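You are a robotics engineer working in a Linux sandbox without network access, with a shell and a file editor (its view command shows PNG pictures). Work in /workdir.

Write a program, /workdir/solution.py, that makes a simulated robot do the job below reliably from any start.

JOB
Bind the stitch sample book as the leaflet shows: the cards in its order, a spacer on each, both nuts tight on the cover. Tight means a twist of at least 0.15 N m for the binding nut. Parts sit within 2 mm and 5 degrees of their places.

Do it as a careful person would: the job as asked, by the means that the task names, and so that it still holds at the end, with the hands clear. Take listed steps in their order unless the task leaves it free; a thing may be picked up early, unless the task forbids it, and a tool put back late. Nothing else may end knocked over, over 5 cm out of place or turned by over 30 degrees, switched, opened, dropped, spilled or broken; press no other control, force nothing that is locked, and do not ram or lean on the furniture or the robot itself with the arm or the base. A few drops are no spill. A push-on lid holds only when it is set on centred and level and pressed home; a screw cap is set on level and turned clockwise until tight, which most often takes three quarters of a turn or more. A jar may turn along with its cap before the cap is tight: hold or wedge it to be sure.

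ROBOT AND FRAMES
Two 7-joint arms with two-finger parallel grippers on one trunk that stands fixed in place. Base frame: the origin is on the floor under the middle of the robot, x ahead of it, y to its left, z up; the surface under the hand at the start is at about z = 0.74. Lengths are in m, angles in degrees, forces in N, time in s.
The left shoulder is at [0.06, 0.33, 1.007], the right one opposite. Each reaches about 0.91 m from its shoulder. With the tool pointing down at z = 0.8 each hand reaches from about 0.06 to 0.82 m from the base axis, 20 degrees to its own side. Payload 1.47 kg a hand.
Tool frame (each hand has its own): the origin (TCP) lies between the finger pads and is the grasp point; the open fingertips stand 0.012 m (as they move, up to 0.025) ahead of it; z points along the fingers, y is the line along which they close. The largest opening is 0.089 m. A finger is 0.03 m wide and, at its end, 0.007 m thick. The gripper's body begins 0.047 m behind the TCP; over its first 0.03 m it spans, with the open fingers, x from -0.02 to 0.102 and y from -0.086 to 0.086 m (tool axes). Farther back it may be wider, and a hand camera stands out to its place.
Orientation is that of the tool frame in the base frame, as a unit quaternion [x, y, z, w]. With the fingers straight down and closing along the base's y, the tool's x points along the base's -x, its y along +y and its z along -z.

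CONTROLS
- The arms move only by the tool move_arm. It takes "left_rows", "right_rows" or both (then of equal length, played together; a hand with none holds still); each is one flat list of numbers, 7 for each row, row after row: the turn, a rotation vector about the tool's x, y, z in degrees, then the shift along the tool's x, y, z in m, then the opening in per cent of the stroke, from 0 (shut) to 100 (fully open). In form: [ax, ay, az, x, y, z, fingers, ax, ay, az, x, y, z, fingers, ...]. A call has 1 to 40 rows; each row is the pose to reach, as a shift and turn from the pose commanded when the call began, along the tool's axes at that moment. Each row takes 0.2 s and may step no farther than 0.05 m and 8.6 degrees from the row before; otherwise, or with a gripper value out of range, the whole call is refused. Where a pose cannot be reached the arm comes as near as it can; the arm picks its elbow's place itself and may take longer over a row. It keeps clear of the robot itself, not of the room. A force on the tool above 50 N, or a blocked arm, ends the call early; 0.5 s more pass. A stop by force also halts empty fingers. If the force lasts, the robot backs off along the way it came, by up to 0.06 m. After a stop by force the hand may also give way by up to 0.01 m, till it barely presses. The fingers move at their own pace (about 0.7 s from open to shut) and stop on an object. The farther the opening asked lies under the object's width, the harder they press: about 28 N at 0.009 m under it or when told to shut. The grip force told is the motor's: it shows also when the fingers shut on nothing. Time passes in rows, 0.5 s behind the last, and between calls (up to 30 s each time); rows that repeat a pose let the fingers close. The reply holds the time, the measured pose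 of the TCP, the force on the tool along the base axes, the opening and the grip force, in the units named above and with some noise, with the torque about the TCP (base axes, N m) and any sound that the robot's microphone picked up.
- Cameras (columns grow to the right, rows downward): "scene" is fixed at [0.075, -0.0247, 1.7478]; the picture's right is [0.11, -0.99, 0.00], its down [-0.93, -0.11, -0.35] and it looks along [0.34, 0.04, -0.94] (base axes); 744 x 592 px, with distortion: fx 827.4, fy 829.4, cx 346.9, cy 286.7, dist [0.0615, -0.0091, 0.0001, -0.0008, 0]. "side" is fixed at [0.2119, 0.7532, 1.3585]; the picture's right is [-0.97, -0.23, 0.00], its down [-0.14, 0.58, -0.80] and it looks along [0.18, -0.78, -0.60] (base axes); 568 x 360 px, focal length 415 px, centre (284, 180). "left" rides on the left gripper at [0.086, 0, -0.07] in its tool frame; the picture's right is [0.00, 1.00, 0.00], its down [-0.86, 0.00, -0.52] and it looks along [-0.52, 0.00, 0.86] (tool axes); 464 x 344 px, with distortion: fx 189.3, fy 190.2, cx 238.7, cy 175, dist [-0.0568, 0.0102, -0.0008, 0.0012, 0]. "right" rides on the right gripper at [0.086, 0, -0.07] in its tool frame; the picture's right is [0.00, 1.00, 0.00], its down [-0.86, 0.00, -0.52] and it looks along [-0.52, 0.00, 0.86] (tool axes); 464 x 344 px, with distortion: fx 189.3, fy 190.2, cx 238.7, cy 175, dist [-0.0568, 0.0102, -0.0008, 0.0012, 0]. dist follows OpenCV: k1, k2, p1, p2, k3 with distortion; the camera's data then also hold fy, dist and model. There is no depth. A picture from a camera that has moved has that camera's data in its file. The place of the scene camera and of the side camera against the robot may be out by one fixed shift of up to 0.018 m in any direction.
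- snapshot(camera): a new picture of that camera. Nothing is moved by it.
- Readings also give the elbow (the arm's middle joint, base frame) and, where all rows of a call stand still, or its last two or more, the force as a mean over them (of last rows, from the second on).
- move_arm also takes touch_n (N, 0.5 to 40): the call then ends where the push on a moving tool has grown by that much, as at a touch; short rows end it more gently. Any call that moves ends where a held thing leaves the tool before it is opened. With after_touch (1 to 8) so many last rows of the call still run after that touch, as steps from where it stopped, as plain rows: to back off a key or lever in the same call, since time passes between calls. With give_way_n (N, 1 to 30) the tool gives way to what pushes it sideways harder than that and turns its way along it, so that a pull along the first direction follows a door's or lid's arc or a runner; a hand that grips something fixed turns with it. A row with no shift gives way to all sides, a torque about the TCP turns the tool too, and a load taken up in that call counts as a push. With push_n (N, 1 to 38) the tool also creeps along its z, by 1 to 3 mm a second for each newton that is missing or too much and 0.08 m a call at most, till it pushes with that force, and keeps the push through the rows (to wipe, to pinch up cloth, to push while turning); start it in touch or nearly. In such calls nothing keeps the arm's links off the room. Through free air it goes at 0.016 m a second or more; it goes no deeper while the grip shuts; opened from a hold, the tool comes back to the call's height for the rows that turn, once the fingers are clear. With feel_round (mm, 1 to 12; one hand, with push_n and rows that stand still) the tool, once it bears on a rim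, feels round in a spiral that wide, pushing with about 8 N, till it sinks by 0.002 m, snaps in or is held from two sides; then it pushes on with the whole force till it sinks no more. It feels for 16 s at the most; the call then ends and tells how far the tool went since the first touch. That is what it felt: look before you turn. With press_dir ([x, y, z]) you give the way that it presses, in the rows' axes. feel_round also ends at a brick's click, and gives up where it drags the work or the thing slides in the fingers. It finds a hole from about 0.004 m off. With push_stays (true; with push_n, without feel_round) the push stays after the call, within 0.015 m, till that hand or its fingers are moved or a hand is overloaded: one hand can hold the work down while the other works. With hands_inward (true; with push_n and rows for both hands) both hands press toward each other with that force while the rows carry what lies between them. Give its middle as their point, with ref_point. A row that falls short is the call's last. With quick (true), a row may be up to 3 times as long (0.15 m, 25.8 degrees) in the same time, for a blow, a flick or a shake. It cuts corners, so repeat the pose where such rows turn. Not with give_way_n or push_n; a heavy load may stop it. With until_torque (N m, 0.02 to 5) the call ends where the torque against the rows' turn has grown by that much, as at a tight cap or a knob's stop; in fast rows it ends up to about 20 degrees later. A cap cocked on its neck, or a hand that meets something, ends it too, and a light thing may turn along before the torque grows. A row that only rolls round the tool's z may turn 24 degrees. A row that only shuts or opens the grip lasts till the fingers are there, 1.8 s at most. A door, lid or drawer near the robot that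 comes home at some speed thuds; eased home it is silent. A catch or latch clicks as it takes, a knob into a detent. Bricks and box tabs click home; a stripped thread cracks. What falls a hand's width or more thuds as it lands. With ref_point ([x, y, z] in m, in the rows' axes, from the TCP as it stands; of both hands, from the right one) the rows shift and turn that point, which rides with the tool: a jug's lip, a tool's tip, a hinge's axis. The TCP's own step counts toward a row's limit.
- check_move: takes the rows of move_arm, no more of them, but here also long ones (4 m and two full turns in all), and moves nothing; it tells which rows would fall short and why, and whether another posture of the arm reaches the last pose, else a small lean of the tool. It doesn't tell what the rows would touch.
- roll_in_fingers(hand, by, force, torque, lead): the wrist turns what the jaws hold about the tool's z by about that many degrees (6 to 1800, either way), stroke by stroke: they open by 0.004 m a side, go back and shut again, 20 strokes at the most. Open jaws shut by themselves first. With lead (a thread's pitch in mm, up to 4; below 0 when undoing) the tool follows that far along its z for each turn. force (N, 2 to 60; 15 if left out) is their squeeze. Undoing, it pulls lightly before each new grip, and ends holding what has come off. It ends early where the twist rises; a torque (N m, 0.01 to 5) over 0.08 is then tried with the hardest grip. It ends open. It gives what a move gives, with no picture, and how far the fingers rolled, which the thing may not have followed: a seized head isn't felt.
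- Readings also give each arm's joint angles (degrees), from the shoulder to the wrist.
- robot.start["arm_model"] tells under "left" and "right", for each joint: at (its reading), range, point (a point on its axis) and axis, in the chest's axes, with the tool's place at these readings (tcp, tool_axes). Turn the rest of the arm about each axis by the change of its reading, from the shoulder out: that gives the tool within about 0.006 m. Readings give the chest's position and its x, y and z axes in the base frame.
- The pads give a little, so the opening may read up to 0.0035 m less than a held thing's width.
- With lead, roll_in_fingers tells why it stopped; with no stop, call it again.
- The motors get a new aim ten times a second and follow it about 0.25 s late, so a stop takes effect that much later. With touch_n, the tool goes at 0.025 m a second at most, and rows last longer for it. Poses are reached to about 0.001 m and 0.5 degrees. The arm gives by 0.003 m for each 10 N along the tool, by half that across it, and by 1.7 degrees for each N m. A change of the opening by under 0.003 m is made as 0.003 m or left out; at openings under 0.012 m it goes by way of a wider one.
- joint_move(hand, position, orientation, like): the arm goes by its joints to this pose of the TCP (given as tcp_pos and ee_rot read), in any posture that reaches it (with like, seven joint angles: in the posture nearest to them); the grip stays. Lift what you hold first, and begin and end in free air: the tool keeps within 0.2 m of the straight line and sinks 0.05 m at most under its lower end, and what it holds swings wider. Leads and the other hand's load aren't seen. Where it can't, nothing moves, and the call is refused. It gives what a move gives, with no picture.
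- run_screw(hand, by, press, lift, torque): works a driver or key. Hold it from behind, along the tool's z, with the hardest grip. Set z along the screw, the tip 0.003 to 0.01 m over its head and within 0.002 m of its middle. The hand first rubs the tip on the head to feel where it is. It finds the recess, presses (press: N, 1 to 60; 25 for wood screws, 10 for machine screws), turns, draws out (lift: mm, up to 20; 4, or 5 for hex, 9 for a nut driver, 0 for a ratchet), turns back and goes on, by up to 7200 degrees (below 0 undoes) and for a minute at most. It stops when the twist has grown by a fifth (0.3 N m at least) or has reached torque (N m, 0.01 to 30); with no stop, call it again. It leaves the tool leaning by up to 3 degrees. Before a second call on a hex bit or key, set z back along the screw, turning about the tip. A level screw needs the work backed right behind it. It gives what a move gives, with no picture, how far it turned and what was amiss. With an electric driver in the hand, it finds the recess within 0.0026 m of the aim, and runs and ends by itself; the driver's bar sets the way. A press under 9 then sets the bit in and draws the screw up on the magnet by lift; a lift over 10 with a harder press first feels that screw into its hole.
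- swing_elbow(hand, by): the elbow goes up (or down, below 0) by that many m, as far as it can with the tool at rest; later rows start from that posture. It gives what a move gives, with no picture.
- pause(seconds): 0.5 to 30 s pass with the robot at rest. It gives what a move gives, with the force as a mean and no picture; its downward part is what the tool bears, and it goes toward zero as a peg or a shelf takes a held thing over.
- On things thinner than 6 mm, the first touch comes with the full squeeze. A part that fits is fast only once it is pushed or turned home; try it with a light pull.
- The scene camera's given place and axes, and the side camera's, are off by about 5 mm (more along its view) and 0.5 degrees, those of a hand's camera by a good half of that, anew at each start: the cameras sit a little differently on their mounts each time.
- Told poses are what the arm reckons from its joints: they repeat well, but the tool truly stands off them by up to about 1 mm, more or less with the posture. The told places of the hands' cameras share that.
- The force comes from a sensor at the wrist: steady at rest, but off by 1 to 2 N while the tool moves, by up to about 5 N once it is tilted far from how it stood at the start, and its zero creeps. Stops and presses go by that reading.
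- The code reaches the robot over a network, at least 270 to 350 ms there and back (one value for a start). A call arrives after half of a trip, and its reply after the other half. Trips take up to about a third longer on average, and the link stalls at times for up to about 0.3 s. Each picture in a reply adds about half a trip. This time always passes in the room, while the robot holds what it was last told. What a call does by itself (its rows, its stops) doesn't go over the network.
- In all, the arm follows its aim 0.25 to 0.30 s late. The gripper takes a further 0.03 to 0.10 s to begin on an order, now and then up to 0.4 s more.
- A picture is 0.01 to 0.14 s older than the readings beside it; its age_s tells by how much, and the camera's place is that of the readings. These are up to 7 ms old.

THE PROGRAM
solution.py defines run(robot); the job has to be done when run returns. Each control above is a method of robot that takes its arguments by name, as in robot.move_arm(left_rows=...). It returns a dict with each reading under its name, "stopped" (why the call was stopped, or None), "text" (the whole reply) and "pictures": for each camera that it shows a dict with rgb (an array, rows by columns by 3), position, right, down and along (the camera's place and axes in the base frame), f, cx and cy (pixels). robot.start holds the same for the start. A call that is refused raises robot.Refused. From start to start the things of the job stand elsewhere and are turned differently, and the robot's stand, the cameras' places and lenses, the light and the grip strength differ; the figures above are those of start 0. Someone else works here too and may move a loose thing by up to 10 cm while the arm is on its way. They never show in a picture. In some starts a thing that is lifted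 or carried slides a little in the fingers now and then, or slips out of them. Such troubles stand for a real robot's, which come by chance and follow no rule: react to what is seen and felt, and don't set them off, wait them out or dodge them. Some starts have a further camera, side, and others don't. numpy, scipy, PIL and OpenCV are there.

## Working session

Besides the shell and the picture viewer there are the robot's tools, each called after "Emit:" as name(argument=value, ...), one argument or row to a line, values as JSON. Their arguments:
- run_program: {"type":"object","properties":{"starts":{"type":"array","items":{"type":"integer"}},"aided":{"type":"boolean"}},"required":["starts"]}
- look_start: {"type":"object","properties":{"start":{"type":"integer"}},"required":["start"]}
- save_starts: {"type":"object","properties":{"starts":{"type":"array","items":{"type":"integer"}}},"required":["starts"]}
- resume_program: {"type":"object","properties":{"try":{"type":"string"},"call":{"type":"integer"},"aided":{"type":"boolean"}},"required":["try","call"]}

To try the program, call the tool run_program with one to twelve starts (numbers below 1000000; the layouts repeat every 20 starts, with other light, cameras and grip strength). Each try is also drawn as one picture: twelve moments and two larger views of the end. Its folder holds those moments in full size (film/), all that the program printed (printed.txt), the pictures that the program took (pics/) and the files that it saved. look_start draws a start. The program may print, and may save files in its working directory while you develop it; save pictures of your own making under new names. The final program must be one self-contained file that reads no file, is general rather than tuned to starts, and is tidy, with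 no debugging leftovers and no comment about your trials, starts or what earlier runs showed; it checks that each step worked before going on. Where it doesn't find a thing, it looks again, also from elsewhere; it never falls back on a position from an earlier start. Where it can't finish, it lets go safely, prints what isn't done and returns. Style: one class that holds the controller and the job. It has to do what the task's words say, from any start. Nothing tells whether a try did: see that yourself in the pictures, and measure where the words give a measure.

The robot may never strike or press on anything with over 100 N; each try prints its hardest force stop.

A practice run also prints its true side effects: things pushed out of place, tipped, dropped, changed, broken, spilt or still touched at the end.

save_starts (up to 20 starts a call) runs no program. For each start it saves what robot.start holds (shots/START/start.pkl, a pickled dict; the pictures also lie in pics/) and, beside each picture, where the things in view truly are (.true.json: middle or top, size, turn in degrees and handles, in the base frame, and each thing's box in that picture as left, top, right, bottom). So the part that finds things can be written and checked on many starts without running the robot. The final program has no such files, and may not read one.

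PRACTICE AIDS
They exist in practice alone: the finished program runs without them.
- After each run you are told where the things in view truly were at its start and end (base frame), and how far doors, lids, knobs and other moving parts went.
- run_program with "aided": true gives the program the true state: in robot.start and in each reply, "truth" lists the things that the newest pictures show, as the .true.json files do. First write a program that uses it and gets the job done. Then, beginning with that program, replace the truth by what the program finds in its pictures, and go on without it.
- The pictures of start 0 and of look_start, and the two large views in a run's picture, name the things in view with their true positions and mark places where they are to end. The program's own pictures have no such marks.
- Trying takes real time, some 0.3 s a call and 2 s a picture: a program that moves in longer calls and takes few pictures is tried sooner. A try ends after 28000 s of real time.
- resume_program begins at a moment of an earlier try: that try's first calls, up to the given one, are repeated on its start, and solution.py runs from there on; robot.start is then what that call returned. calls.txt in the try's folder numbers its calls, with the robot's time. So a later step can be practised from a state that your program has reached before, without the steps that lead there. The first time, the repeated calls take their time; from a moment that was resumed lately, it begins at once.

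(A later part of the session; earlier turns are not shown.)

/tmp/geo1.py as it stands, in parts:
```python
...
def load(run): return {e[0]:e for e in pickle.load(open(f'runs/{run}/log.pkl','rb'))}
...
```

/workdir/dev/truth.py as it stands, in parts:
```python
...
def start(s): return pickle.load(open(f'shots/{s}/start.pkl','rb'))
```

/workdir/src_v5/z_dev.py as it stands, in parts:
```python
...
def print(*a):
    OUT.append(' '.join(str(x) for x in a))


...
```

```bash
cd /workdir && cat src/a_vision.py; cat dev/t6.py dev/n9.py dev/ct.sh dev/pp.py
```

```text
"""Binds the stitch sample book: cards and spacers onto the posts, then the cover and two nuts.

Poses are 4x4 matrices. A part's frame lies in the middle of its top face, with x along its
length and y toward its holes. The book's frame is that of the back cover.
"""
import contextlib
import itertools
from types import SimpleNamespace

import cv2
import numpy as np
from scipy.optimize import linear_sum_assignment
from scipy.spatial.distance import cdist
from scipy.spatial.transform import Rotation

MM = 0.001
DEG = np.pi / 180

TABLE_GUESS = 0.74          # the table's height, until a finger has felt the back cover
BOARD_DEPTH = 0.003         # the board's top lies this far under the back cover's top
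TABLE_DEPTH = 0.009         # and the table this far
REST_HEIGHT = 0.009         # the top of a flat part on its rests stands this far over it
POST_HEIGHT = 0.041         # and the posts' tips this far
POSTS = (0.05, -0.05)       # where they stand along the book
BOARD = ((-0.38, -0.235), (0.38, 0.085))    # the board's corners in the book's frame
PILOT = 0.003               # the unthreaded length at a post's tip
PITCH = 0.0008
SAMPLES = 5
TIGHT = 0.26                # N m; the job asks for 0.15 at least
STROKE = 0.0888             # the fingers' full opening
PATIENCE = 2200             # s; after this long the job is given up


# ---------------------------------------------------------------- poses

def frame(rotation=np.eye(3), position=(0, 0, 0)):
    pose = np.eye(4)
    pose[:3, :3], pose[:3, 3] = rotation, position
    return pose


def shift(x=0.0, y=0.0, z=0.0):
    return frame(position=(x, y, z))


def turn(axis, degrees):
    return frame(Rotation.from_euler(axis, degrees, degrees=True).as_matrix())


def twist(vector):
    """The pose of a shift (m) and a rotation vector (rad)."""
    return frame(Rotation.from_rotvec(vector[3:6]).as_matrix(), vector[:3])


def untwist(pose):
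    return np.concatenate([pose[:3, 3], Rotation.from_matrix(pose[:3, :3]).as_rotvec()])


def inverse(pose):
    return np.linalg.inv(pose)


def carried(pose, points):
    return np.asarray(points) @ pose[:3, :3].T + pose[:3, 3]


def yaw_of(pose):
    return np.arctan2(pose[1, 0], pose[0, 0]) / DEG


def tilt_of(pose):
    return np.arccos(min(1.0, abs(pose[2, 2]))) / DEG


def levelled(pose):
    return shift(*pose[:3, 3]) @ turn('z', yaw_of(pose))


def headed(pose, direction):
    """The pose turned about its own z until its x lies as near as it can to a direction."""
    x, y, _ = direction @ pose[:3, :3]
    return pose @ turn('z', np.arctan2(y, x) / DEG)


def at_height(pose, z):
    return shift(z=z - pose[2, 3]) @ pose


def backed(pose, z):
    """The pose moved along its own z to a height."""
    return pose @ shift(z=(z - pose[2, 3]) / pose[2, 2])


def wrapped(degrees):
    return (degrees + 180) % 360 - 180


def apart(first, second):
    """The level distance between two poses."""
    return float(np.linalg.norm(first[:2, 3] - second[:2, 3]))


def changed(poses, changes):
    """Poses after shifts (mm) and turns (degrees) along their own axes, a row of six numbers each."""
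    moves = np.tile(np.eye(4), (len(changes), 1, 1))
    moves[:, :3, :3] = Rotation.from_rotvec(changes[:, 3:] * DEG).as_matrix()
    moves[:, :3, 3] = changes[:, :3] * MM
    return poses @ moves


def variations(pose, x=(0,), y=(0,), z=(0,), roll=(0,), pitch=(0,), yaw=(0,)):
    """The pose with every mix of these changes."""
    return changed(pose, np.array(list(itertools.product(x, y, z, roll, pitch, yaw)), float))


def steps(limit, step):
    count = int(round(limit / step))
    return np.arange(-count, count + 1) * step


def box(xs, ys, zs):
    return np.array(list(itertools.product(xs, ys, zs)), float)


# ---------------------------------------------------------------- shapes
# Measures are given in mm. An edge point is a row of six numbers: its place, and the
# direction that leads off its face.

def segment(start, end, outward, z=0.0, spacing=3.0):
    start, end = np.array(start, float), np.array(end, float)
    length = np.linalg.norm(end - start)
    along = np.linspace(2, length - 2, max(2, int(length / spacing))) / length
    return np.array([[*(start + share * (end - start)) * MM, z * MM, *outward, 0] for share in along])


def outline(x0, x1, y0, y1, z=0.0, spacing=3.0):
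    return np.vstack([segment((x0, y0), (x1, y0), (0, -1), z, spacing),
                      segment((x0, y1), (x1, y1), (0, 1), z, spacing),
                      segment((x0, y0), (x0, y1), (-1, 0), z, spacing / 2),
                      segment((x1, y0), (x1, y1), (1, 0), z, spacing / 2)])


def ring(x, y, radius, count=16, hole=True):
    angles = np.arange(count) * 2 * np.pi / count
    spokes = np.column_stack([np.cos(angles), np.sin(angles), np.zeros(count)])
    return np.hstack([((x, y, 0) + radius * spokes) * MM, -spokes if hole else spokes])


def patch(xs, ys, z=0.0):
    return box(xs, ys, [z]) * MM


def slab(length, width, x=0, y=0, z=0):
    """Points all over a level rectangle."""
    xs, ys = (np.linspace(-size / 2, size / 2, int(size / 3) + 2) for size in (length, width))
    return patch(xs + x, ys + y, z)


def mirrored(edges):
    return np.vstack([edges * (sx, sy, 1, sx, sy, 1) for sx in (1, -1) for sy in (1, -1)])


def make_shape(name, size, edges, spine=0, face=None, white=None, colour=None, raised=(), rests=()):
    """spine: where along y the holes lie. face, white: points of its own colour and of its label.
    colour: its tint. raised, rests: slabs that stand on it, and those that it is laid out on."""
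    length, width, height = np.array(size) * MM
    return SimpleNamespace(name=name, length=length, width=width, height=height, edges=np.vstack(edges),
                           spine=spine * MM, face=face, white=white, colour=colour,
                           top=np.vstack([slab(*size[:2]), *raised]), rests=rests)


TAN = np.array([0.15, 0.28])    # a spacer's tint
HOLES = [ring(-50, 20, 3), ring(50, 20, 3)]
BARS = [slab(8, 44, x, 0, -3) for x in (-40, 40)]
CARD = make_shape('card', (150, 56, 3), [outline(-75, 75, -28, 28), outline(-66, 66, -23, 7, 2.8), *HOLES], 20,
                  face=patch(steps(40, 8), (15, 19, 23)), white=patch((-62, -60, 60, 62), steps(9, 3) - 8, 2.8),
                  raised=[slab(132, 30, 0, -8, 2.8)], rests=BARS)
COVER = make_shape('front cover', (150, 56, 3), [outline(-75, 75, -28, 28), outline(-50, 50, -20, 2, 0.2), *HOLES], 20,
                   face=patch(steps(40, 8), (10, 16, 22)), white=patch(steps(45, 9), (-17, -1)), rests=BARS)
SPACER = make_shape('spacer', (150, 16, 3), [outline(-75, 75, -8, 8), ring(-50, 0, 3), ring(50, 0, 3)],
                    face=patch((-66, -60, -36, -24, -12, 0, 12, 24, 36, 60, 66), (-3, 0, 3)), colour=TAN,
                    rests=[slab(8, 12, x, 0, -3) for x in (-35, 35)])
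LAYERS = [CARD, SPACER] * SAMPLES + [COVER]
STACK_HEIGHT = sum(shape.height for shape in LAYERS)
NUT_RIM, NUT_HOLE = ring(0, 0, 12, 36, hole=False), ring(0, 0, 2.3)
NUT = make_shape('nut', (24, 24, 13), [NUT_RIM, NUT_HOLE])
NUT_PROFILE = np.array([(11.7, -0.3), (11.9, -7.5), (6.3, -13)]) * MM     # radius and height of its outer corners
NUT_FACE = np.vstack([ring(0, 0, radius, 24)[:, :3] for radius in (4.5, 6, 7.5, 9)])
KNOB = shift(z=-0.004)      # the middle of its knurled part
# How a nut can lie: its tilt, the headings to try, how far its heading may sway, and a handicap for rarer ways.
NUT_LIES = ((0, 1, 1, 0), (42, 16, 8, 0.03), (90, 24, 8, 0.03), (180, 1, 1, 0.03))
JIG = make_shape('jig', (170, 76, 3), [mirrored(np.vstack([
    segment((85, 17), (85, 38), (1, 0), 0, 1.5), segment((64, 38), (85, 38), (0, 1), 0, 1.5)]))],
    raised=[slab(5, 5, x / MM, 20, POST_HEIGHT / MM) for x in POSTS])
BACK = make_shape('back cover', (154, 60, 3),
                  [segment((-62, side * 30), (62, side * 30), (0, side)) for side in (1, -1)]
                  + [segment((side * 77, -15), (side * 77, 15), (side, 0), 0, 1.5) for side in (1, -1)] + [JIG.edges], 20,
                  face=patch(steps(64, 8), (-12, -4, 4, 12)))
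LEAFLET = make_shape('leaflet', (420, 306, 0), [outline(-210, 210, 0, 306, 0, 16), outline(16, 186, 12, 79, 0, 8),
                                                outline(46, 157, 23, 48, 0, 8)])
LEAFLET_SLOPE = turn('x', 60)
PLATE_SKETCH = outline(-75.5, 75.5, -28.5, 28.5, 0, 8)
STRIP_SKETCH = np.vstack([outline(-75, 75, -8, 8, 0, 8), ring(-50, 0, 3, 4), ring(50, 0, 3, 4)])
LINE_SKETCH = outline(-75, 75, -2.5, 2.5, 0, 8)


def body(shape, pose, margin=0.0, depth=None):
    x, y = shape.length / 2 + margin, shape.width / 2 + margin
    return carried(pose, box((-x, x), (-y, y), (0, -(shape.height if depth is None else depth))))


def fingertip(gap):
    """How far the fingertips stand ahead of the TCP at an opening."""
    return float(np.sqrt(0.0564 ** 2 - (gap / 2 - 0.0087) ** 2) - 0.0314)


# ---------------------------------------------------------------- pictures

def make_view(picture):
    axes = Rotation.from_matrix(np.column_stack([picture['right'], picture['down'], picture['along']]))
    rgb = np.asarray(picture['rgb'], np.float32)
    free = np.zeros(rgb.shape[:2], np.uint8)
    free[4:-4, 4:-4] = 1
    return SimpleNamespace(
        rgb=rgb, free=free, camera=frame(axes.as_matrix(), picture['position']), maps={},
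        focal=np.array([picture['f'], picture.get('fy', picture['f'])]),
        centre=np.array([picture['cx'], picture['cy']]), distortion=np.array(picture.get('dist', np.zeros(5))))


def project(view, points, camera=None):
    camera = view.camera if camera is None else camera
    local = (np.asarray(points) - camera[:3, 3]) @ camera[:3, :3]
    depth = np.maximum(local[..., 2], 0.002)
    x, y = np.clip(local[..., 0] / depth, -2, 2), np.clip(local[..., 1] / depth, -2, 2)
    k1, k2, p1, p2, k3 = view.distortion
    r = x * x + y * y
    gain = 1 + r * (k1 + r * (k2 + r * k3))
    bent = [x * gain + 2 * p1 * x * y + p2 * (r + 2 * x * x), y * gain + p1 * (r + 2 * y * y) + 2 * p2 * x * y]
    return np.stack(bent, -1) * view.focal + view.centre


def sharpness(view, pose):
    """Pixels per mm at a place."""
    return view.focal[0] * MM / np.linalg.norm(pose[:3, 3] - view.camera[:3, 3])


def slid(view, pose, z):
    """The pose moved along the line of sight to another height."""
    sight = pose[:3, 3] - view.camera[:3, 3]
    return shift(*sight * (z - pose[2, 3]) / sight[2]) @ pose


def sample(image, pixels, method=cv2.INTER_CUBIC):
    flat = pixels.reshape(len(pixels), -1, 2).astype(np.float32)
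    values = cv2.remap(image, flat, None, method, borderMode=cv2.BORDER_CONSTANT)
    return values.reshape(pixels.shape[:-1] + image.shape[2:])


def visible(view, pixels):
    return sample(view.free, pixels, cv2.INTER_NEAREST) > 0


def without(view, *bodies):
    """The view with all that lies behind these convex bodies marked as not to be looked at."""
    free = view.free.copy()
    for corners in bodies:
        ahead = corners[(corners - view.camera[:3, 3]) @ view.camera[:3, 2] > 0.01]
        if len(ahead) > 2:
            hull = cv2.convexHull(np.round(project(view, ahead)).astype(np.int32))
            cv2.fillConvexPoly(free, hull, 0)
            cv2.polylines(free, [hull], True, 0, 3)
    return SimpleNamespace(**{**vars(view), 'free': free, 'maps': {}})


def gripper_bodies(tool, gap):
    inner, tip, wide = gap / 2, fingertip(gap), (-0.016, 0.016)
    finger = [box(wide, (inner, inner + 0.007), (tip - 0.06, tip)),
              box(wide, (inner, inner + 0.014), (tip - 0.06, tip - 0.018)),
              np.vstack([box(wide, (inner + 0.002, inner + 0.028), (tip - 0.06, tip - 0.04)),
                         box(wide, (0.008, 0.075), (-0.07,))])]
    palm = box((-0.03, 0.03), (-0.05, 0.05), (-0.08, -0.059))
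    return [carried(tool, corners) for corners in [palm, *finger, *(part * (1, -1, 1) for part in finger)]]


def colour_at(view, points):
    """The median log colour at these points, or None where too few of them show."""
    pixels = project(view, points)
    pixels = pixels[visible(view, pixels)]
    if len(pixels) < 4:
        return None
    return np.log(np.maximum(np.median(sample(view.rgb, pixels), 0), 0) + 4)


def tint(log_colour):
    """Red against green and yellow against blue, whatever the brightness."""
    red, green, blue = np.moveaxis(log_colour, -1, 0)
    return np.stack([(red - green) / 2 ** 0.5, (red + green - 2 * blue) / 6 ** 0.5], -1)


def rectify(view, plane, xs, ys):
    """The picture laid onto a plane's grid (rows follow ys), and where it shows anything."""
    grid = np.stack(np.meshgrid(xs, ys, [0.0]), -1)[:, :, 0]
    pixels = project(view, carried(plane, grid))
    return np.maximum(sample(view.rgb, pixels, cv2.INTER_LINEAR), 0), visible(view, pixels)


# ---------------------------------------------------------------- fitting shapes to edges

def edge_maps(rgb, free, spread, colour=None):
    """For each of sixteen directions, how clearly (0 to 1) the colour changes across it nearby.
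    Where a tint is given, only those edges count that lead off something of that tint."""
    smooth = cv2.GaussianBlur(np.log(rgb + 25), (0, 0), 0.9)
    gx, gy = (cv2.Sobel(smooth, cv2.CV_32F, *order, scale=0.125) for order in ((1, 0), (0, 1)))
    xx, xy, yy = (gx * gx).sum(2), (gx * gy).sum(2), (gy * gy).sum(2)
    ways = [(np.cos(angle), np.sin(angle)) for angle in np.arange(16) * np.pi / 8]
    across = [np.sqrt(np.maximum(xx * c * c + 2 * xy * c * s + yy * s * s, 0)) for c, s in ways[:8]]
    free = cv2.erode(free.astype(np.uint8), np.ones((5, 5), np.uint8))
    if colour is not None:
        off = np.linalg.norm(tint(np.log(cv2.GaussianBlur(rgb, (0, 0), 0.7) + 4)) - colour, axis=-1)
        alike = np.clip((0.33 - off) / 0.15, 0, 1).astype(np.float32)
    maps = []
    for k, (c, s) in enumerate(ways[:8 if colour is None else 16]):
        clear = np.maximum(across[k % 8] - 1.5 * across[(k + 4) % 8] - 0.008, 0) * free
        clear = (clear / (clear + 0.025)).astype(np.float32)
        if colour is not None:
            clear *= cv2.warpAffine(alike, np.array([[1, 0, 1.8 * c], [0, 1, 1.8 * s]]), alike.shape[::-1])
        maps.append(cv2.GaussianBlur(cv2.dilate(clear, np.ones((spread, spread), np.uint8)), (0, 0), spread / 4))
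    return np.array(maps * (16 // len(maps)))


def direction_bin(directions):
    return np.round(np.arctan2(directions[..., 1], directions[..., 0]) / (np.pi / 8)).astype(int) % 16


def unit(vectors):
    return vectors / (np.linalg.norm(vectors, axis=-1, keepdims=True) + 1e-12)


def nut_outline(eye):
    """Points on a nut's outline as seen from a place in its frame, the outward and the lengthwise directions."""
    sight = unit(eye - KNOB[:3, 3])
    first = unit(np.cross(sight, (1, 0.01, 0)))
    normals = NUT_RIM[:, 3:4] * first + NUT_RIM[:, 4:5] * np.cross(sight, first)
    level = normals * (1, 1, 0)
    corners = NUT_PROFILE[(np.stack([np.linalg.norm(level, axis=-1), normals[..., 2]], -1) @ NUT_PROFILE.T).argmax(-1)]
    return unit(level) * corners[..., :1] + corners[..., 1:] * (0, 0, 1), normals, np.cross(sight, normals)


def seen_edges(view, shape, edges, poses, camera):
    """Edge points for one pose or a stack of them: in the part's frame, as pixels, and the
    unit direction in the picture that leads off the face. Seen from below, the underside counts."""
    axes = np.swapaxes(poses[..., :3, :3], -1, -2)
    eye = np.swapaxes(axes @ (camera[:3, 3] - poses[..., :3, 3])[..., None], -1, -2)
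    points = edges[:, :3] - (eye[..., 2:] < 0) * np.array([0, 0, shape.height])
    normals = np.broadcast_to(edges[:, 3:], points.shape).copy()
    tangents = np.cross((0, 0, 1), normals)
    if shape is NUT:
        rim = slice(len(NUT_RIM))
        points[..., rim, :], normals[..., rim, :], tangents[..., rim, :] = nut_outline(eye)
    places = points @ axes + poses[..., None, :3, 3]
    pixels = project(view, places, camera)
    across = unit(project(view, places + 1e-4 * tangents @ axes, camera) - pixels)[..., ::-1] * (-1, 1)
    side = ((project(view, places + 1e-4 * normals @ axes, camera) - pixels) * across).sum(-1, keepdims=True)
    return points, pixels, np.where(side < 0, -across, across)


def agreement(views, shape, poses, spread):
    """For each of many poses, how well (0 to 1) the shape's edges agree with the pictures."""
    edges = shape.edges[::max(1, len(shape.edges) // 60)]
    scores = np.zeros(len(poses))
    for view in views:
        key = spread, shape.colour is None
        if key not in view.maps:
            view.maps[key] = edge_maps(view.rgb, view.free, spread, shape.colour)
        for first in range(0, len(poses), 2000):
            _, pixels, across = seen_edges(view, shape, edges, poses[first:first + 2000], view.camera)
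            column, row = np.moveaxis(np.clip(np.round(pixels), 0, np.array(view.free.shape[::-1]) - 1).astype(int), -1, 0)
            hits = view.maps[key][direction_bin(across), row, column].sum(1)
            scores[first:first + 2000] += hits / np.maximum(view.free[row, column].sum(1), 0.6 * len(edges))
    return scores / len(views)


def likeliest(views, shape, poses, count=3, spread=3):
    return poses[np.argsort(-agreement(views, shape, poses, spread))[:count]]


def brass_level(profile, on_rim):
    """What falls off along lines that lead out of a nut: yellow or glare at its rim, brightness at its hole."""
    logs = np.log(profile + 4)
    glare = np.maximum(logs[..., 0] - logs[:, -1:, 0], 0)
    return np.where(on_rim[:, None], tint(logs)[..., 1] + 0.5 * glare, logs[..., 0])


def trace(view, shape, pose, reach, camera):
    """Finds, within reach (pixels) of each visible edge point, the first clear change of colour."""
    points, pixels, across = seen_edges(view, shape, shape.edges, pose, camera)
    eye = carried(inverse(pose), camera[:3, 3])
    if shape is NUT:
        edge_on = (np.arange(len(points)) >= len(NUT_RIM)) & (abs(unit(eye)[2]) < 0.5)
    else:
        edge_on = shape.width / MM * sharpness(view, pose) * abs(eye[2]) < 4.5 * np.hypot(eye[1], eye[2])
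    shown = visible(view, pixels - 2 * across) & visible(view, pixels + 2 * across) & ~edge_on
    points, pixels, across = points[shown], pixels[shown], across[shown]
    endwise = np.abs(shape.edges[shown, 3]) > 0.7
    if not shown.any():
        return SimpleNamespace(points=points, pixels=pixels, across=across, endwise=endwise, shown=endwise)
    offsets = steps(reach + 1, 0.25)
    along = across[:, ::-1] * (-1, 1)
    comb = offsets[:, None, None] * across[:, None, None] + steps(0.8, 0.8)[:, None] * along[:, None, None]
    profile = np.maximum(sample(view.rgb, pixels[:, None, None] + comb).mean(2), 0)
    if shape is NUT:
        shine = brass_level(profile, np.flatnonzero(shown) < len(NUT_RIM)) * profile.mean((1, 2))[:, None]
        slope = shine[:, :-4] - shine[:, 4:]
    else:
        outward = shape.edges[shown, 3:]
        neighbours = (cdist(points, points) < 0.0065) & (outward @ outward.T > 0.8)
        profile = np.tensordot(neighbours / neighbours.sum(1, keepdims=True), profile, 1)      # evens out the grain
        slope = np.linalg.norm(profile[:, :-4] - profile[:, 4:], axis=2)
    before, middle, after = slope[:, :-2], slope[:, 1:-1], slope[:, 2:]
    peaks = middle * (middle > before) * (middle >= after)
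    clear = peaks > np.maximum(0.45 * peaks.max(1), 0.045 * profile.mean((1, 2)))[:, None]
    pick = np.arange(len(points)), clear.argmax(1)
    bend = np.minimum(before[pick] - 2 * middle[pick] + after[pick], -1e-9)
    found = offsets[3:-3][pick[1]] + 0.25 * np.clip(0.5 * (before[pick] - after[pick]) / bend, -1, 1)
    keep = clear.any(1)
    return SimpleNamespace(points=points[keep], pixels=(pixels + found[:, None] * across)[keep],
                           across=across[keep], endwise=endwise[keep], shown=endwise)


def fit(views, shape, pose, slack, mount_slack=(0, 0), reaches=(3, 2, 1.2, 0.8), seeds=None):
    """Fits a shape's pose to its edges in one or more views, and with it a camera's mount if asked.

    slack is how far the pose may be off: x, y, z in mm and roll, pitch, yaw in degrees. Edges are
    sought within each of the reaches (mm) in turn, at first round the seeds, if each view has its
    own idea of the pose. The result's support is the share of the visible edges that lie where
    the pose puts them, with those along the shape and across it counted alike.
    """
    scale = np.repeat([MM, DEG, MM, DEG], 3) * np.concatenate([slack, np.repeat(mount_slack, 3)])
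    loose = np.flatnonzero(scale)

    def poses(values):
        change = np.zeros(12)
        change[loose] = values * scale[loose]
        return pose @ twist(change[:6]), twist(change[6:])

    def misses(values):
        part, mount = poses(values)
        return np.concatenate([((project(view, carried(part, seen.points), view.camera @ mount) - seen.pixels)
                                * seen.across).sum(1) for view, seen in zip(views, traces)])

    values = np.zeros(len(loose))
    for reach in np.maximum(np.array(reaches) * max(sharpness(view, pose) for view in views), 1.5):
        part, mount = poses(values)
        traces = [trace(view, shape, seed, reach, view.camera @ mount)
                  for view, seed in zip(views, seeds or [part] * len(views))]
        errors, seeds = misses(values), None
        slopes = np.column_stack([(misses(values + 1e-3 * way) - errors) / 1e-3 for way in np.eye(len(loose))])
        change = np.zeros(len(loose))
        for width in reach * np.array([1, 0.5, 0.3, 0.2, 0.2, 0.2]):
            weighted = slopes.T / (1 + ((errors + slopes @ change) / width) ** 2)
            change = -np.linalg.solve(weighted @ slopes + np.eye(len(loose)), weighted @ errors + values)
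        values = values + change
    part, mount = poses(values)
    agree = np.concatenate([seen.endwise for seen in traces])[np.abs(misses(values)) < 0.6]
    shown, whole = np.concatenate([seen.shown for seen in traces]), np.abs(shape.edges[:, 3]) > 0.7
    shares = [(agree == kind).sum() / max((shown == kind).sum(), 0.45 * (whole == kind).sum() * len(views))
              for kind in (True, False)]
    return SimpleNamespace(shape=shape, pose=part, mount=mount, support=float(np.sqrt(np.prod(shares))))


def best(fits):
    return max(fits, key=lambda found: found.support, default=None)
exec(open('dev/z1.py').read().split("if __name__")[0])
def setup(run,stage='ready'):
    b=Binder.__new__(Binder); vars(b).update(pickle.load(open(f'runs/{run}/state_{stage}.pkl','rb')))
    for part in b.loose: part.shape=next(s for s in (CARD,COVER,SPACER,NUT) if s.name==part.shape.name)
    return b,load(run)
def views_of(b,L,ids):
    out=[]
    for i in ids:
        t,c,r,last=L[i];b.readings=last
        if c in HANDS: b.hand=c;b.book=b.arm.book;b.arm.aim=b.measured(c)
        out.append(b.view_of(c,r['pictures'][c]))
    return out
def show(fs): return ' '.join('%.2f(%.1f,%.1f,%.1f,t%d,%s)'%(f.support,*f.pose[:3,3]*1e3,tilt_of(f.pose),'S' if getattr(f,'stray',0) else '') for f in fs)
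def showplan(p): return (p.hand,round(p.cost,2),'A'*bool(p.awkward)+'S'*bool(p.shallow)+'B'*bool(p.blocked),p6(inverse(p.part.pose)@p.pose@DOWN))
exec(open('dev/z1.py').read().split("if __name__")[0])
run=sys.argv[1]; ids=[int(x) for x in sys.argv[2].split(',')]; place=np.array([float(x) for x in sys.argv[3].split(',')])
b=binder(run);L=load(run);views=[]
for i in ids:
    t,c,r,last=L[i];b.readings=last;b.hand=c;b.book=b.arm.book
    views.append(b.view_of(c,r['pictures'][c]))
brass=[brass_only(v) for v in views]
centre=(*place[:2],b.book[2,3]+.006);rises=range(-9,43,3)
ims=[];allf=[]
for view in brass:
    for spot in brass_spots(view,centre,.13,4):
        middles = np.concatenate([variations(slid(view, spot, centre[2] + rise * MM), steps(3, 1.5), steps(3, 1.5)) for rise in rises])
        middles = likeliest(brass, NUT, middles @ inverse(KNOB), 40) @ KNOB
        options=[]
        for tilt, ways, sway, handicap in NUT_LIES:
            guesses = np.concatenate([middles @ turn('z', way * 360 / ways) @ turn('x', tilt) @ inverse(KNOB) for way in range(ways)])
            found = best(fit(views, NUT, guess, (2, 2, 2, 1, sway, 0), reaches=(2, 1.5, 1, 0.8)) for guess in likeliest(brass, NUT, guesses, 3, 1))
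            found.support-=handicap;options.append(found)
        f=best(options);allf.append(f)
        print(p6(spot)[:2],[(round(o.support,2),round(brass_share(views,o.pose),2)) for o in options],p6(f.pose@KNOB)[:3],round(tilt_of(f.pose)))
near=[f for f in allf if np.linalg.norm(f.pose[:2,3]-place[:2])<.03]
for v,bv in zip(views,brass):
    px=project(v,np.array(place));crop=(max(0,px[0]-45),px[0]+45,max(0,px[1]-45),px[1]+45)
    ims+= [draw(v,near[:1],4,crop),draw(bv,[],4,crop)]
sheet(ims[::2]+ims[1::2],3)
#!/bin/bash
# ct.sh run startpattern nlines width
awk "/$2/{c=1} c" runs/$1/trace.txt | awk '/ PIC /{p=$3} !/^   #/{if ($0 ~ /^(weight|stroke|UNW|hole|jig|survey (card|front|spacer) 1 \(\))/) next; print "p"p" "$0}' | cut -c1-${4:-150} | head -${3:-100}
# usage: pp.py cols scale run:id ...   (id may be negative: from the end)
exec(open('dev/geo.py').read())
cols,sc=int(sys.argv[1]),float(sys.argv[2]);ims=[];cache={}
for a in sys.argv[3:]:
    run,i=a.split(':');L=cache.setdefault(run,None) or load(run);cache[run]=L;i=int(i)%len(L)
    t,c,r,last=L[i];v=make_view(r['pictures'][c]);v.free[:]=1
    ims.append(draw(v,[],sc*464/v.rgb.shape[1],None,f'{run} {i} {c}')[:int(sc*280)])
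sheet(ims,cols)
```

```bash
cd /workdir && grep -n "PIC 96" -A 28 runs/026_start4/trace.txt | cut -c1-420
```

```text
680:   #501 PIC 96 right
681-survey card 1 ()
682-survey nut 3 ((0.75 [442.5 -208.4 752.6 | 72.09 64.32 64.56] 90))
683-plan (right True True 1.304 A [0.0 21.9 -3.9 | -69.13 69.14 69.37])
684-   #502 t1087 w1833 r n30 (0.3692 -0.2103 0.8007) y-0 j92 e[63.7 -16.5 36.7 | -87.24 8.85 144.91] F(0.2 0 0.2) Tz-0.02 g38.0/0  ASTRAY  ["right hand out of reach, approached as far as the arm can: row 1 (row 1: the arm would meet the robot's body; short by 0.034 m and 0.0 degrees)"]
685-   #503 t1088 w1834 r n8 (0.3692 -0.2103 0.8007) y-0 j92 e[-185.8 90.7 -43.9 | -0.00 0.00 0.00] F(0.2 0 0.2) Tz-0.01 g38.0/0  ASTRAY  ["right hand out of reach, approached as far as the arm can: row 1 (row 1: the arm would meet the robot's body; short by 0.034 m and 0.0 degrees)"]
686-   #504 t1089 w1836 r n30 (0.3692 -0.2103 0.8007) y-0 j92 e[63.7 -16.5 36.7 | -87.24 8.85 144.91] F(0.3 -0.1 0.2) Tz0.00 g38.0/0  ASTRAY  ["right hand out of reach, approached as far as the arm can: row 1 (row 1: the arm would meet the robot's body; short by 0.034 m and 0.0 degrees)"]
687-   #505 t1090 w1837 r n7 (0.3692 -0.2103 0.8007) y-0 j92 e[0.0 0.0 69.2 | -0.00 0.00 -0.00] F(0.3 0.1 0.2) Tz-0.02 g38.0/0  ASTRAY  ["right hand out of reach, approached as far as the arm can: row 1 (row 1: the arm would meet the robot's body; short by 0.014 m and 0.0 degrees)"]
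688-   #506 t1092 w1838 r n22 (0.3692 -0.2103 0.8007) y-0 j92 e[34.1 -73.3 47.5 | -46.81 46.81 81.01] F(0.1 0.1 0.2) Tz-0.03 g88.7/0  ASTRAY  ["right hand out of reach, approached as far as the arm can: row 1 (row 1: the arm would meet the robot's body; short by 0.034 m and 0.0 degrees)"]
689-   #507 t1093 w1839 r n8 (0.3692 -0.2103 0.8007) y-0 j92 e[-185.8 90.7 -43.9 | -0.00 0.00 0.00] F(0.2 0.1 0.2) Tz-0.02 g88.7/0  ASTRAY  ["right hand out of reach, approached as far as the arm can: row 1 (row 1: the arm would meet the robot's body; short by 0.034 m and 0.0 degrees)"]
690-   #508 t1094 w1841 r n22 (0.3692 -0.2103 0.8007) y-0 j92 e[34.1 -73.3 47.5 | -46.81 46.81 81.01] F(0.2 -0.1 0.1) Tz0.00 g88.7/0  ASTRAY  ["right hand out of reach, approached as far as the arm can: row 1 (row 1: the arm would meet the robot's body; short by 0.034 m and 0.0 degrees)"]
691-   #509 PIC 97 right
692-   #510 t1095 w1843 r n22 (0.3692 -0.2103 0.8007) y-0 j92 e[69.1 -28.3 47.5 | -46.81 46.81 81.01] F(0.2 0.1 0.1) Tz-0.03 g88.7/0  ASTRAY  ["right hand out of reach, approached as far as the arm can: row 1 (row 1: the arm would meet the robot's body; short by 0.034 m and 0.0 degrees)"]
693-   #511 t1096 w1844 r n8 (0.3692 -0.2103 0.8007) y-0 j92 e[-185.8 90.7 -43.9 | -0.00 0.00 0.00] F(0.2 0 0.2) Tz-0.02 g88.7/0  ASTRAY  ["right hand out of reach, approached as far as the arm can: row 1 (row 1: the arm would meet the robot's body; short by 0.034 m and 0.0 degrees)"]
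694-   #512 t1097 w1845 r n22 (0.3692 -0.2103 0.8007) y-0 j92 e[69.1 -28.3 47.5 | -46.81 46.81 81.01] F(0.3 -0.1 0.3) Tz0.00 g88.7/0  ASTRAY  ["right hand out of reach, approached as far as the arm can: row 1 (row 1: the arm would meet the robot's body; short by 0.034 m and 0.0 degrees)"]
695-   #513 PIC 98 right
696-   #514 t1099 w1848 r n22 (0.3692 -0.2103 0.8007) y-0 j92 e[69.1 -118.3 47.5 | -46.81 46.81 81.01] F(0.2 0 0.3) Tz-0.02 g88.7/0  ASTRAY  ["right hand out of reach, approached as far as the arm can: row 1 (row 1: the arm would meet the robot's body; short by 0.034 m and 0.0 degrees)"]
697-   #515 t1100 w1849 r n8 (0.3692 -0.2103 0.8007) y-0 j92 e[-185.8 90.7 -43.9 | -0.00 0.00 0.00] F(0.2 0.1 0.3) Tz-0.02 g88.7/0  ASTRAY  ["right hand out of reach, approached as far as the arm can: row 1 (row 1: the arm would meet the robot's body; short by 0.034 m and 0.0 degrees)"]
698-   #516 t1101 w1850 r n22 (0.3692 -0.2103 0.8007) y-0 j92 e[69.1 -118.3 47.5 | -46.81 46.81 81.01] F(0.3 0 0.3) Tz-0.01 g88.7/0  ASTRAY  ["right hand out of reach, approached as far as the arm can: row 1 (row 1: the arm would meet the robot's body; short by 0.034 m and 0.0 degrees)"]
699-   #517 PIC 99 right
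700-survey card 1 ()
701-survey nut 3 ((0.82 [444.8 -208.3 748.7 | 71.97 65.00 64.95] 90))
702-plan (right True True 1.892 A [-0.0 21.9 -4.0 | -75.77 58.14 58.09])
703-   #518 t1104 w1855 r n31 (0.3692 -0.2103 0.8007) y-0 j92 e[66.0 -27.7 34.5 | -80.82 14.86 139.74] F(0.3 -0.1 0.2) Tz0.00 g37.5/0  ASTRAY  ["right hand out of reach, approached as far as the arm can: row 1 (row 1: the arm would meet the robot's body; short by 0.034 m and 0.0 degrees)"]
704-   #519 t1105 w1856 r n8 (0.3692 -0.2103 0.8007) y-0 j92 e[-185.8 90.7 -43.9 | -0.00 0.00 0.00] F(0.2 0.1 0.3) Tz-0.02 g37.5/0  ASTRAY  ["right hand out of reach, approached as far as the arm can: row 1 (row 1: the arm would meet the robot's body; short by 0.034 m and 0.0 degrees)"]
705-   #520 t1106 w1858 r n31 (0.3692 -0.2103 0.8007) y-0 j92 e[66.0 -27.7 34.5 | -80.82 14.86 139.74] F(0.3 0.1 0.3) Tz-0.03 g37.5/0  ASTRAY  ["right hand out of reach, approached as far as the arm can: row 1 (row 1: the arm would meet the robot's body; short by 0.034 m and 0.0 degrees)"]
706-   #521 t1108 w1859 r n7 (0.3692 -0.2103 0.8007) y-0 j92 e[-0.0 0.0 69.2 | -0.00 0.00 0.00] F(0.2 0 0.3) Tz-0.01 g37.5/0  ASTRAY  ["right hand out of reach, approached as far as the arm can: row 1 (row 1: the arm would meet the robot's body; short by 0.014 m and 0.0 degrees)"]
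707-   #522 t1109 w1861 r n22 (0.3692 -0.2103 0.8007) y-0 j92 e[34.0 -75.6 47.5 | -46.81 46.81 81.01] F(0.2 0 0.2) Tz-0.01 g88.5/0  ASTRAY  ["right hand out of reach, approached as far as the arm can: row 1 (row 1: the arm would meet the robot's body; short by 0.034 m and 0.0 degrees)"]
708-   #523 t1110 w1862 r n8 (0.3692 -0.2103 0.8007) y-0 j92 e[-185.8 90.7 -43.9 | -0.00 0.00 -0.00] F(0.2 0 0.2) Tz-0.01 g88.5/0  ASTRAY  ["right hand out of reach, approached as far as the arm can: row 1 (row 1: the arm would meet the robot's body; short by 0.034 m and 0.0 degrees)"]
```

```bash
cd /workdir && sed -n 655,680p runs/026_start4/trace.txt | cut -c1-330; python3 - <<'E'
import pickle
L=pickle.load(open('runs/026_start4/log.pkl','rb'))
for i in range(90,98):
    r=L[i][3]; print(i,r['right_joint angles'],r['right_elbow'],r['right_tcp_pos'])
L=pickle.load(open('runs/026_start0/log.pkl','rb'))
for i in range(60,len(L),3):
    r=L[i][3]; print(i,L[i][1],r['right_joint angles'],r['right_elbow'],r['right_tcp_pos'])
s=pickle.load(open('shots/0/start.pkl','rb'))
print(s['arm_model']['right']['range'], s['arm_model']['left']['range'])
E
```

```text
   #477 t1044 w1777 r n13 (0.3377 -0.2275 0.7772) y120 j-46 e[-0.4 -0.4 0.2 | 0.06 0.00 0.25] F(0.1 0.2 0.6) Tz0.01 g38.0/0 {'touch_n': 4}   
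   #478 t1046 w1778 r n4 (0.3381 -0.2268 0.7737) y120 j-45 e[-0.0 0.3 0.1 | -0.04 0.06 0.27] F(0.3 0.3 0.9) Tz0.00 g38.0/0 {'touch_n': 3}  stopped in row 4 (right hand): TOUCH 
   #479 t1047 w1780 r n3 (0.3379 -0.2269 0.7737) y120 j-45 e[0.2 0.0 0.5 | -0.04 0.06 0.27] F(0.3 0.3 1) Tz0.00 g38.0/0    
   #480 t1048 w1781 r n2 (0.3376 -0.2266 0.7757) y120 j-46 e[-0.3 -0.1 -1.6 | 0.24 -0.13 0.06] F(-1.9 -0.4 6.8) Tz-0.04 g22.5/26    
   #481 t1051 w1784 r n7 (0.3242 -0.2035 0.8347) y120 j-51 e[0.2 -0.2 0.5 | -0.11 0.08 0.05] F(0.6 0.5 0) Tz-0.04 g22.5/26    
   #482 t1052 w1787 r n3 (0.3241 -0.2036 0.8354) y120 j-51 e[-0.2 -0.3 -0.2 | -0.09 0.07 0.04] F(0.6 0.4 -0.1) Tz-0.03 g22.5/26    
aside [120.0 -33.5 13.3 | -93.97 25.23 22.12]
   #483 t1059 w1797 r n28 (0.4111 -0.2091 0.8347) y0 j40 e[-0.5 -0.4 0.0 | 0.25 -0.16 -0.16] F(0 0.3 -0.2) Tz-0.05 g22.5/26    
   #484 t1061 w1799 r n7 (0.5002 -0.1198 0.9401) y-0 j0 e[0.2 -0.2 0.1 | -0.07 0.03 0.11] F(0.1 0.2 -0.1) Tz-0.04 g22.5/26    
UNWOUND (122.1 26.7 -74.8 152.1 53.5 -27.7 0.4) None
   #486 t1064 w1804 r n7 (0.4115 -0.2099 0.8355) y-0 j39 e[0.4 0.4 -0.0 | -0.07 0.00 -0.08] F(0.5 0.3 0) Tz-0.04 g22.0/26    
   #487 t1069 w1810 r n18 (0.4114 -0.2095 0.7723) y-0 j53 e[-0.1 -0.0 0.1 | -0.06 0.00 -0.08] F(-0.1 0.1 0.6) Tz-0.02 g22.0/25 {'touch_n': 3}  stopped in row 18 (right hand): TOUCH 
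   #488 t1070 w1811 r n2 (0.4115 -0.2096 0.7724) y-0 j53 e[0.0 0.1 0.2 | -0.12 0.00 0.02] F(0 0.2 0.6) Tz-0.03 g38.0/0    
   #489 t1073 w1814 r n11 (0.3692 -0.2107 0.797) y-0 j93 e[0.2 1.2 76.7 | 0.00 0.10 0.08] F(0.2 0.4 0.5) Tz-0.07 g38.0/0  ASTRAY  ["right hand out of reach, approached as far as the arm can: row 4 (row 4: the arm would meet the robot's body; short by 0.007 m and 0.0 degrees)"]
   #490 t1075 w1815 r n22 (0.3692 -0.2102 0.8007) y-0 j92 e[35.5 -69.0 47.5 | -46.81 46.81 81.01] F(0.3 0.1 0.1) Tz-0.03 g88.7/0  ASTRAY  ["right hand out of reach, approached as far as the arm can: row 1 (row 1: the arm would meet the robot's body; short by 0.035 m and 0.0 degrees)"]
   #491 t1076 w1816 r n8 (0.3692 -0.2103 0.8007) y-0 j92 e[-185.8 90.7 -43.9 | -0.00 0.00 -0.00] F(0.2 0.2 0.3) Tz-0.04 g88.7/0  ASTRAY  ["right hand out of reach, approached as far as the arm can: row 1 (row 1: the arm would meet the robot's body; short by 0.034 m and 0.0 degrees)"]
   #492 t1077 w1818 r n22 (0.3692 -0.2103 0.8007) y-0 j92 e[35.4 -69.0 47.5 | -46.81 46.81 81.01] F(0.3 0.1 0.3) Tz-0.02 g88.7/0  ASTRAY  ["right hand out of reach, approached as far as the arm can: row 1 (row 1: the arm would meet the robot's body; short by 0.034 m and 0.0 degrees)"]
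   #493 PIC 94 right
   #494 t1078 w1820 r n22 (0.3692 -0.2103 0.8007) y-0 j92 e[70.4 -24.0 47.5 | -46.81 46.81 81.01] F(0.3 0 0.4) Tz-0.01 g88.7/0  ASTRAY  ["right hand out of reach, approached as far as the arm can: row 1 (row 1: the arm would meet the robot's body; short by 0.034 m and 0.0 degrees)"]
   #495 t1079 w1821 r n8 (0.3692 -0.2103 0.8007) y-0 j92 e[-185.8 90.7 -43.9 | -0.00 0.00 -0.00] F(0.2 0 0.1) Tz-0.01 g88.7/0  ASTRAY  ["right hand out of reach, approached as far as the arm can: row 1 (row 1: the arm would meet the robot's body; short by 0.034 m and 0.0 degrees)"]
   #496 t1080 w1822 r n22 (0.3692 -0.2103 0.8007) y-0 j92 e[70.4 -24.0 47.5 | -46.81 46.81 81.01] F(0.2 0 0.2) Tz-0.02 g88.7/0  ASTRAY  ["right hand out of reach, approached as far as the arm can: row 1 (row 1: the arm would meet the robot's body; short by 0.034 m and 0.0 degrees)"]
   #497 PIC 95 right
   #498 t1082 w1825 r n22 (0.3692 -0.2103 0.8007) y-0 j92 e[70.4 -114.0 47.5 | -46.81 46.81 81.01] F(0.1 0.1 0.3) Tz-0.02 g88.7/0  ASTRAY  ["right hand out of reach, approached as far as the arm can: row 1 (row 1: the arm would meet the robot's body; short by 0.034 m and 0.0 degrees)"]
   #499 t1083 w1825 r n8 (0.3692 -0.2103 0.8007) y-0 j92 e[-185.8 90.7 -43.9 | -0.00 0.00 0.00] F(0.2 0.1 0.2) Tz-0.02 g88.7/0  ASTRAY  ["right hand out of reach, approached as far as the arm can: row 1 (row 1: the arm would meet the robot's body; short by 0.034 m and 0.0 degrees)"]
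   #500 t1084 w1827 r n22 (0.3692 -0.2103 0.8007) y-0 j92 e[70.4 -114.0 47.5 | -46.81 46.81 81.01] F(0.3 -0.1 0.2) Tz0.00 g88.7/0  ASTRAY  ["right hand out of reach, approached as far as the arm can: row 1 (row 1: the arm would meet the robot's body; short by 0.034 m and 0.0 degrees)"]
   #501 PIC 96 right
90 [46.5, -23.7, -44.3, 155.6, -23.7, 44.2, -67.9] [0.029, -0.416, 1.29] [0.3807, -0.3063, 0.8485]
91 [45.3, -29.5, -34.3, 161.8, -22.7, 45.4, -59.3] [0.0061, -0.427, 1.2832] [0.3395, -0.2607, 0.8479]
92 [35.7, -44.4, -32.7, 170.2, -28.1, 52.6, -61.2] [-0.064, -0.4541, 1.2471] [0.2949, -0.2957, 0.8482]
93 [47.2, -21.6, -43.0, 154.6, -21.1, 43.5, -68.3] [0.037, -0.4069, 1.294] [0.3858, -0.2961, 0.8487]
94 [129.0, 71.2, -56.2, 181.1, 9.9, -48.4, 91.7] [-0.0858, -0.08, 1.0741] [0.3692, -0.2103, 0.8007]
95 [129.0, 71.2, -56.2, 181.1, 9.9, -48.4, 91.7] [-0.0858, -0.08, 1.0741] [0.3692, -0.2103, 0.8007]
96 [129.0, 71.2, -56.2, 181.1, 9.9, -48.4, 91.7] [-0.0858, -0.08, 1.0741] [0.3692, -0.2103, 0.8007]
97 [129.0, 71.2, -56.2, 181.1, 9.9, -48.4, 91.7] [-0.0858, -0.08, 1.0741] [0.3692, -0.2103, 0.8007]
60 right [22.2, -26.2, 2.0, 162.7, 1.5, 43.7, -67.1] [-0.017, -0.3589, 1.2928] [0.3194, -0.2137, 0.8507]
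63 right [24.0, -1.2, -2.4, 139.3, 0.1, 42.0, -68.7] [0.1031, -0.3132, 1.3011] [0.4399, -0.1798, 0.8512]
66 left [7.2, -45.0, -15.0, 145.7, -10.7, 78.4, -91.1] [-0.1078, -0.365, 1.2501] [0.3188, -0.3892, 1.0101]
69 left [7.2, -45.1, -15.0, 145.7, -10.7, 78.4, -91.1] [-0.1081, -0.3651, 1.2498] [0.3187, -0.3892, 1.0101]
72 left [7.2, -45.0, -15.0, 145.7, -10.7, 78.4, -91.1] [-0.1081, -0.3651, 1.2499] [0.3188, -0.3892, 1.0101]
75 left [7.2, -45.1, -15.0, 145.7, -10.7, 78.4, -91.1] [-0.1092, -0.3651, 1.25] [0.3187, -0.3892, 1.0101]
78 left [7.2, -45.1, -15.0, 145.7, -10.7, 78.4, -91.1] [-0.1091, -0.3649, 1.25] [0.3187, -0.3892, 1.0101]
81 left [7.2, -45.1, -15.0, 145.7, -10.7, 78.4, -91.1] [-0.109, -0.3651, 1.25] [0.3187, -0.3892, 1.0101]
84 right [22.5, 7.6, 1.1, 128.4, -0.1, 43.9, -66.0] [0.1429, -0.2939, 1.2909] [0.4822, -0.1451, 0.8515]
87 right [41.1, 38.3, -28.3, 87.2, -160.0, -59.7, 97.8] [0.2411, -0.2059, 1.208] [0.4904, -0.145, 0.8509]
90 right [62.9, 56.1, -70.3, 91.6, -125.1, -72.9, 72.6] [0.219, -0.127, 1.156] [0.4905, -0.145, 0.8503]
93 right [65.6, 60.4, -64.3, 94.5, -120.5, -65.4, 74.8] [0.2131, -0.1069, 1.1318] [0.474, -0.1087, 0.7787]
96 right [45.6, 80.3, -84.7, 32.9, -99.5, -94.5, 102.8] [0.3, -0.16, 1.0511] [0.5435, -0.0252, 0.8482]
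99 right [41.5, 80.8, -82.1, 24.6, -100.8, -94.9, 107.1] [0.312, -0.177, 1.0468] [0.5433, -0.0257, 0.8451]
102 right [45.3, 69.9, -75.0, 66.4, -114.5, -85.1, 72.5] [0.2929, -0.1668, 1.0951] [0.5692, -0.1794, 0.8507]
105 right [45.9, 80.2, -84.7, 33.9, -99.2, -94.6, 102.1] [0.2988, -0.1581, 1.0519] [0.5433, -0.0255, 0.8485]
108 right [41.5, 79.1, -74.8, 25.0, -108.3, -93.3, 107.2] [0.311, -0.1762, 1.049] [0.5425, -0.0262, 0.8474]
111 right [65.8, 60.1, -79.7, 100.3, -118.4, -76.0, 61.8] [0.2129, -0.115, 1.1449] [0.4792, -0.1801, 0.8509]
114 right [45.6, 80.3, -84.6, 33.0, -99.6, -94.6, 102.7] [0.2999, -0.16, 1.0521] [0.543, -0.0259, 0.8485]
117 right [39.6, 81.1, -82.8, 20.6, -99.8, -95.5, 109.0] [0.3169, -0.185, 1.046] [0.5419, -0.0263, 0.8465]
120 right [57.7, 65.6, -75.9, 81.0, -116.6, -81.2, 71.8] [0.2491, -0.127, 1.1171] [0.5241, -0.1442, 0.8512]
123 right [58.4, 72.2, -71.1, 78.2, -111.8, -76.2, 75.8] [0.2511, -0.1139, 1.0799] [0.524, -0.1081, 0.7797]
126 right [46.1, 80.3, -84.6, 34.1, -99.4, -94.5, 102.3] [0.2989, -0.158, 1.051] [0.5427, -0.026, 0.8473]
129 right [42.6, 80.7, -83.5, 26.6, -100.0, -95.0, 106.0] [0.3091, -0.172, 1.048] [0.5431, -0.0255, 0.8464]
132 right [45.5, 69.9, -75.0, 66.5, -114.6, -85.1, 72.6] [0.2919, -0.166, 1.0952] [0.5692, -0.1789, 0.8509]
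135 right [43.6, 79.4, -78.6, 29.1, -104.9, -93.6, 104.8] [0.306, -0.167, 1.051] [0.5423, -0.026, 0.8461]
138 right [41.2, 80.7, -81.8, 23.8, -101.1, -95.0, 107.5] [0.313, -0.1781, 1.047] [0.5424, -0.0255, 0.8462]
141 right [65.9, 60.8, -80.2, 100.2, -117.9, -76.6, 61.8] [0.2131, -0.1139, 1.142] [0.4792, -0.18, 0.8509]
144 right [44.3, 79.2, -78.8, 30.7, -105.0, -93.2, 104.4] [0.303, -0.1638, 1.052] [0.5435, -0.0263, 0.8466]
147 right [42.2, 81.2, -84.6, 25.9, -98.4, -95.4, 106.1] [0.31, -0.174, 1.0469] [0.5424, -0.0253, 0.8451]
150 right [58.2, 67.4, -78.3, 81.5, -114.1, -82.7, 70.8] [0.248, -0.1241, 1.1099] [0.5246, -0.145, 0.851]
153 right [58.7, 73.3, -72.4, 78.0, -110.8, -76.8, 75.9] [0.2509, -0.112, 1.076] [0.5251, -0.1086, 0.7785]
156 right [42.7, 78.0, -71.4, 28.3, -111.7, -91.9, 106.2] [0.307, -0.1701, 1.052] [0.5422, -0.0263, 0.846]
159 right [43.5, 80.1, -81.8, 29.1, -101.4, -94.7, 104.8] [0.306, -0.1679, 1.05] [0.542, -0.0261, 0.8473]
162 right [45.5, 69.1, -74.2, 67.4, -115.1, -84.2, 72.2] [0.2909, -0.166, 1.0979] [0.5688, -0.1802, 0.8508]
165 right [43.6, 80.4, -82.6, 29.0, -101.1, -94.8, 104.5] [0.306, -0.168, 1.0489] [0.542, -0.0263, 0.8465]
168 right [43.7, 80.6, -83.6, 29.0, -100.2, -95.1, 104.8] [0.3059, -0.167, 1.0489] [0.5417, -0.0265, 0.8466]
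171 right [66.1, 60.9, -80.5, 100.6, -117.5, -76.7, 61.1] [0.213, -0.1129, 1.142] [0.479, -0.1798, 0.8511]
174 right [42.6, 78.2, -72.2, 27.6, -111.0, -92.0, 106.2] [0.3071, -0.171, 1.051] [0.5428, -0.0256, 0.8459]
177 right [41.7, 80.3, -80.6, 25.1, -102.4, -94.7, 106.9] [0.3112, -0.1749, 1.0483] [0.542, -0.0255, 0.8467]
180 right [57.8, 66.3, -76.7, 81.0, -115.8, -81.7, 71.6] [0.249, -0.1259, 1.1141] [0.5248, -0.1443, 0.8509]
183 right [58.4, 72.6, -71.6, 78.2, -111.3, -76.5, 75.7] [0.252, -0.1139, 1.0791] [0.5247, -0.109, 0.7793]
186 right [44.3, 80.2, -82.6, 30.6, -101.1, -94.6, 104.1] [0.304, -0.1649, 1.0502] [0.542, -0.0266, 0.8468]
189 right [41.4, 80.9, -82.8, 24.3, -100.1, -95.3, 107.1] [0.3123, -0.177, 1.0471] [0.5419, -0.0254, 0.8463]
192 right [45.4, 69.4, -74.3, 66.8, -115.1, -84.7, 72.6] [0.2919, -0.167, 1.097] [0.5687, -0.1797, 0.851]
195 right [44.1, 80.1, -82.5, 30.1, -101.3, -94.2, 104.2] [0.304, -0.1658, 1.0511] [0.5438, -0.0257, 0.8472]
198 right [40.4, 80.9, -82.1, 22.5, -100.5, -95.2, 108.0] [0.315, -0.181, 1.0462] [0.5426, -0.0261, 0.8462]
201 right [65.6, 59.1, -78.7, 100.3, -119.3, -75.1, 62.2] [0.213, -0.1169, 1.1489] [0.4789, -0.1794, 0.8508]
204 right [42.5, 78.2, -72.0, 27.1, -111.3, -91.9, 106.8] [0.3081, -0.1711, 1.0509] [0.5432, -0.0246, 0.8466]
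207 right [40.7, 81.1, -84.0, 23.1, -98.7, -95.7, 107.6] [0.3141, -0.18, 1.0469] [0.5426, -0.0267, 0.8471]
210 right [57.9, 66.5, -77.0, 80.9, -115.6, -82.0, 71.6] [0.2491, -0.1259, 1.1127] [0.5246, -0.1445, 0.8514]
213 right [58.7, 72.9, -71.9, 78.3, -111.0, -76.7, 75.6] [0.2509, -0.113, 1.078] [0.5239, -0.1076, 0.7786]
216 right [43.4, 81.0, -84.9, 28.5, -98.6, -95.1, 104.5] [0.3068, -0.1688, 1.048] [0.5432, -0.0254, 0.8455]
219 right [42.8, 80.8, -84.2, 27.4, -99.2, -95.2, 105.5] [0.308, -0.1711, 1.048] [0.543, -0.0261, 0.8466]
222 right [45.3, 69.6, -74.6, 66.4, -115.0, -84.9, 72.7] [0.2929, -0.1669, 1.0963] [0.5693, -0.1797, 0.8511]
225 right [42.6, 80.1, -81.0, 27.3, -102.0, -94.6, 105.5] [0.3089, -0.172, 1.049] [0.5424, -0.0256, 0.8469]
228 right [41.6, 80.9, -83.0, 24.6, -100.0, -95.1, 107.2] [0.3121, -0.176, 1.0469] [0.5421, -0.0249, 0.8452]
[[-175.0, 175.0], [-116.0, 118.0], [-175.0, 175.0], [-3.0, 181.0], [-175.0, 175.0], [-95.0, 178.0], [-175.0, 175.0]] [[-175.0, 175.0], [-116.0, 118.0], [-175.0, 175.0], [-3.0, 181.0], [-175.0, 175.0], [-95.0, 178.0], [-175.0, 175.0]]
```

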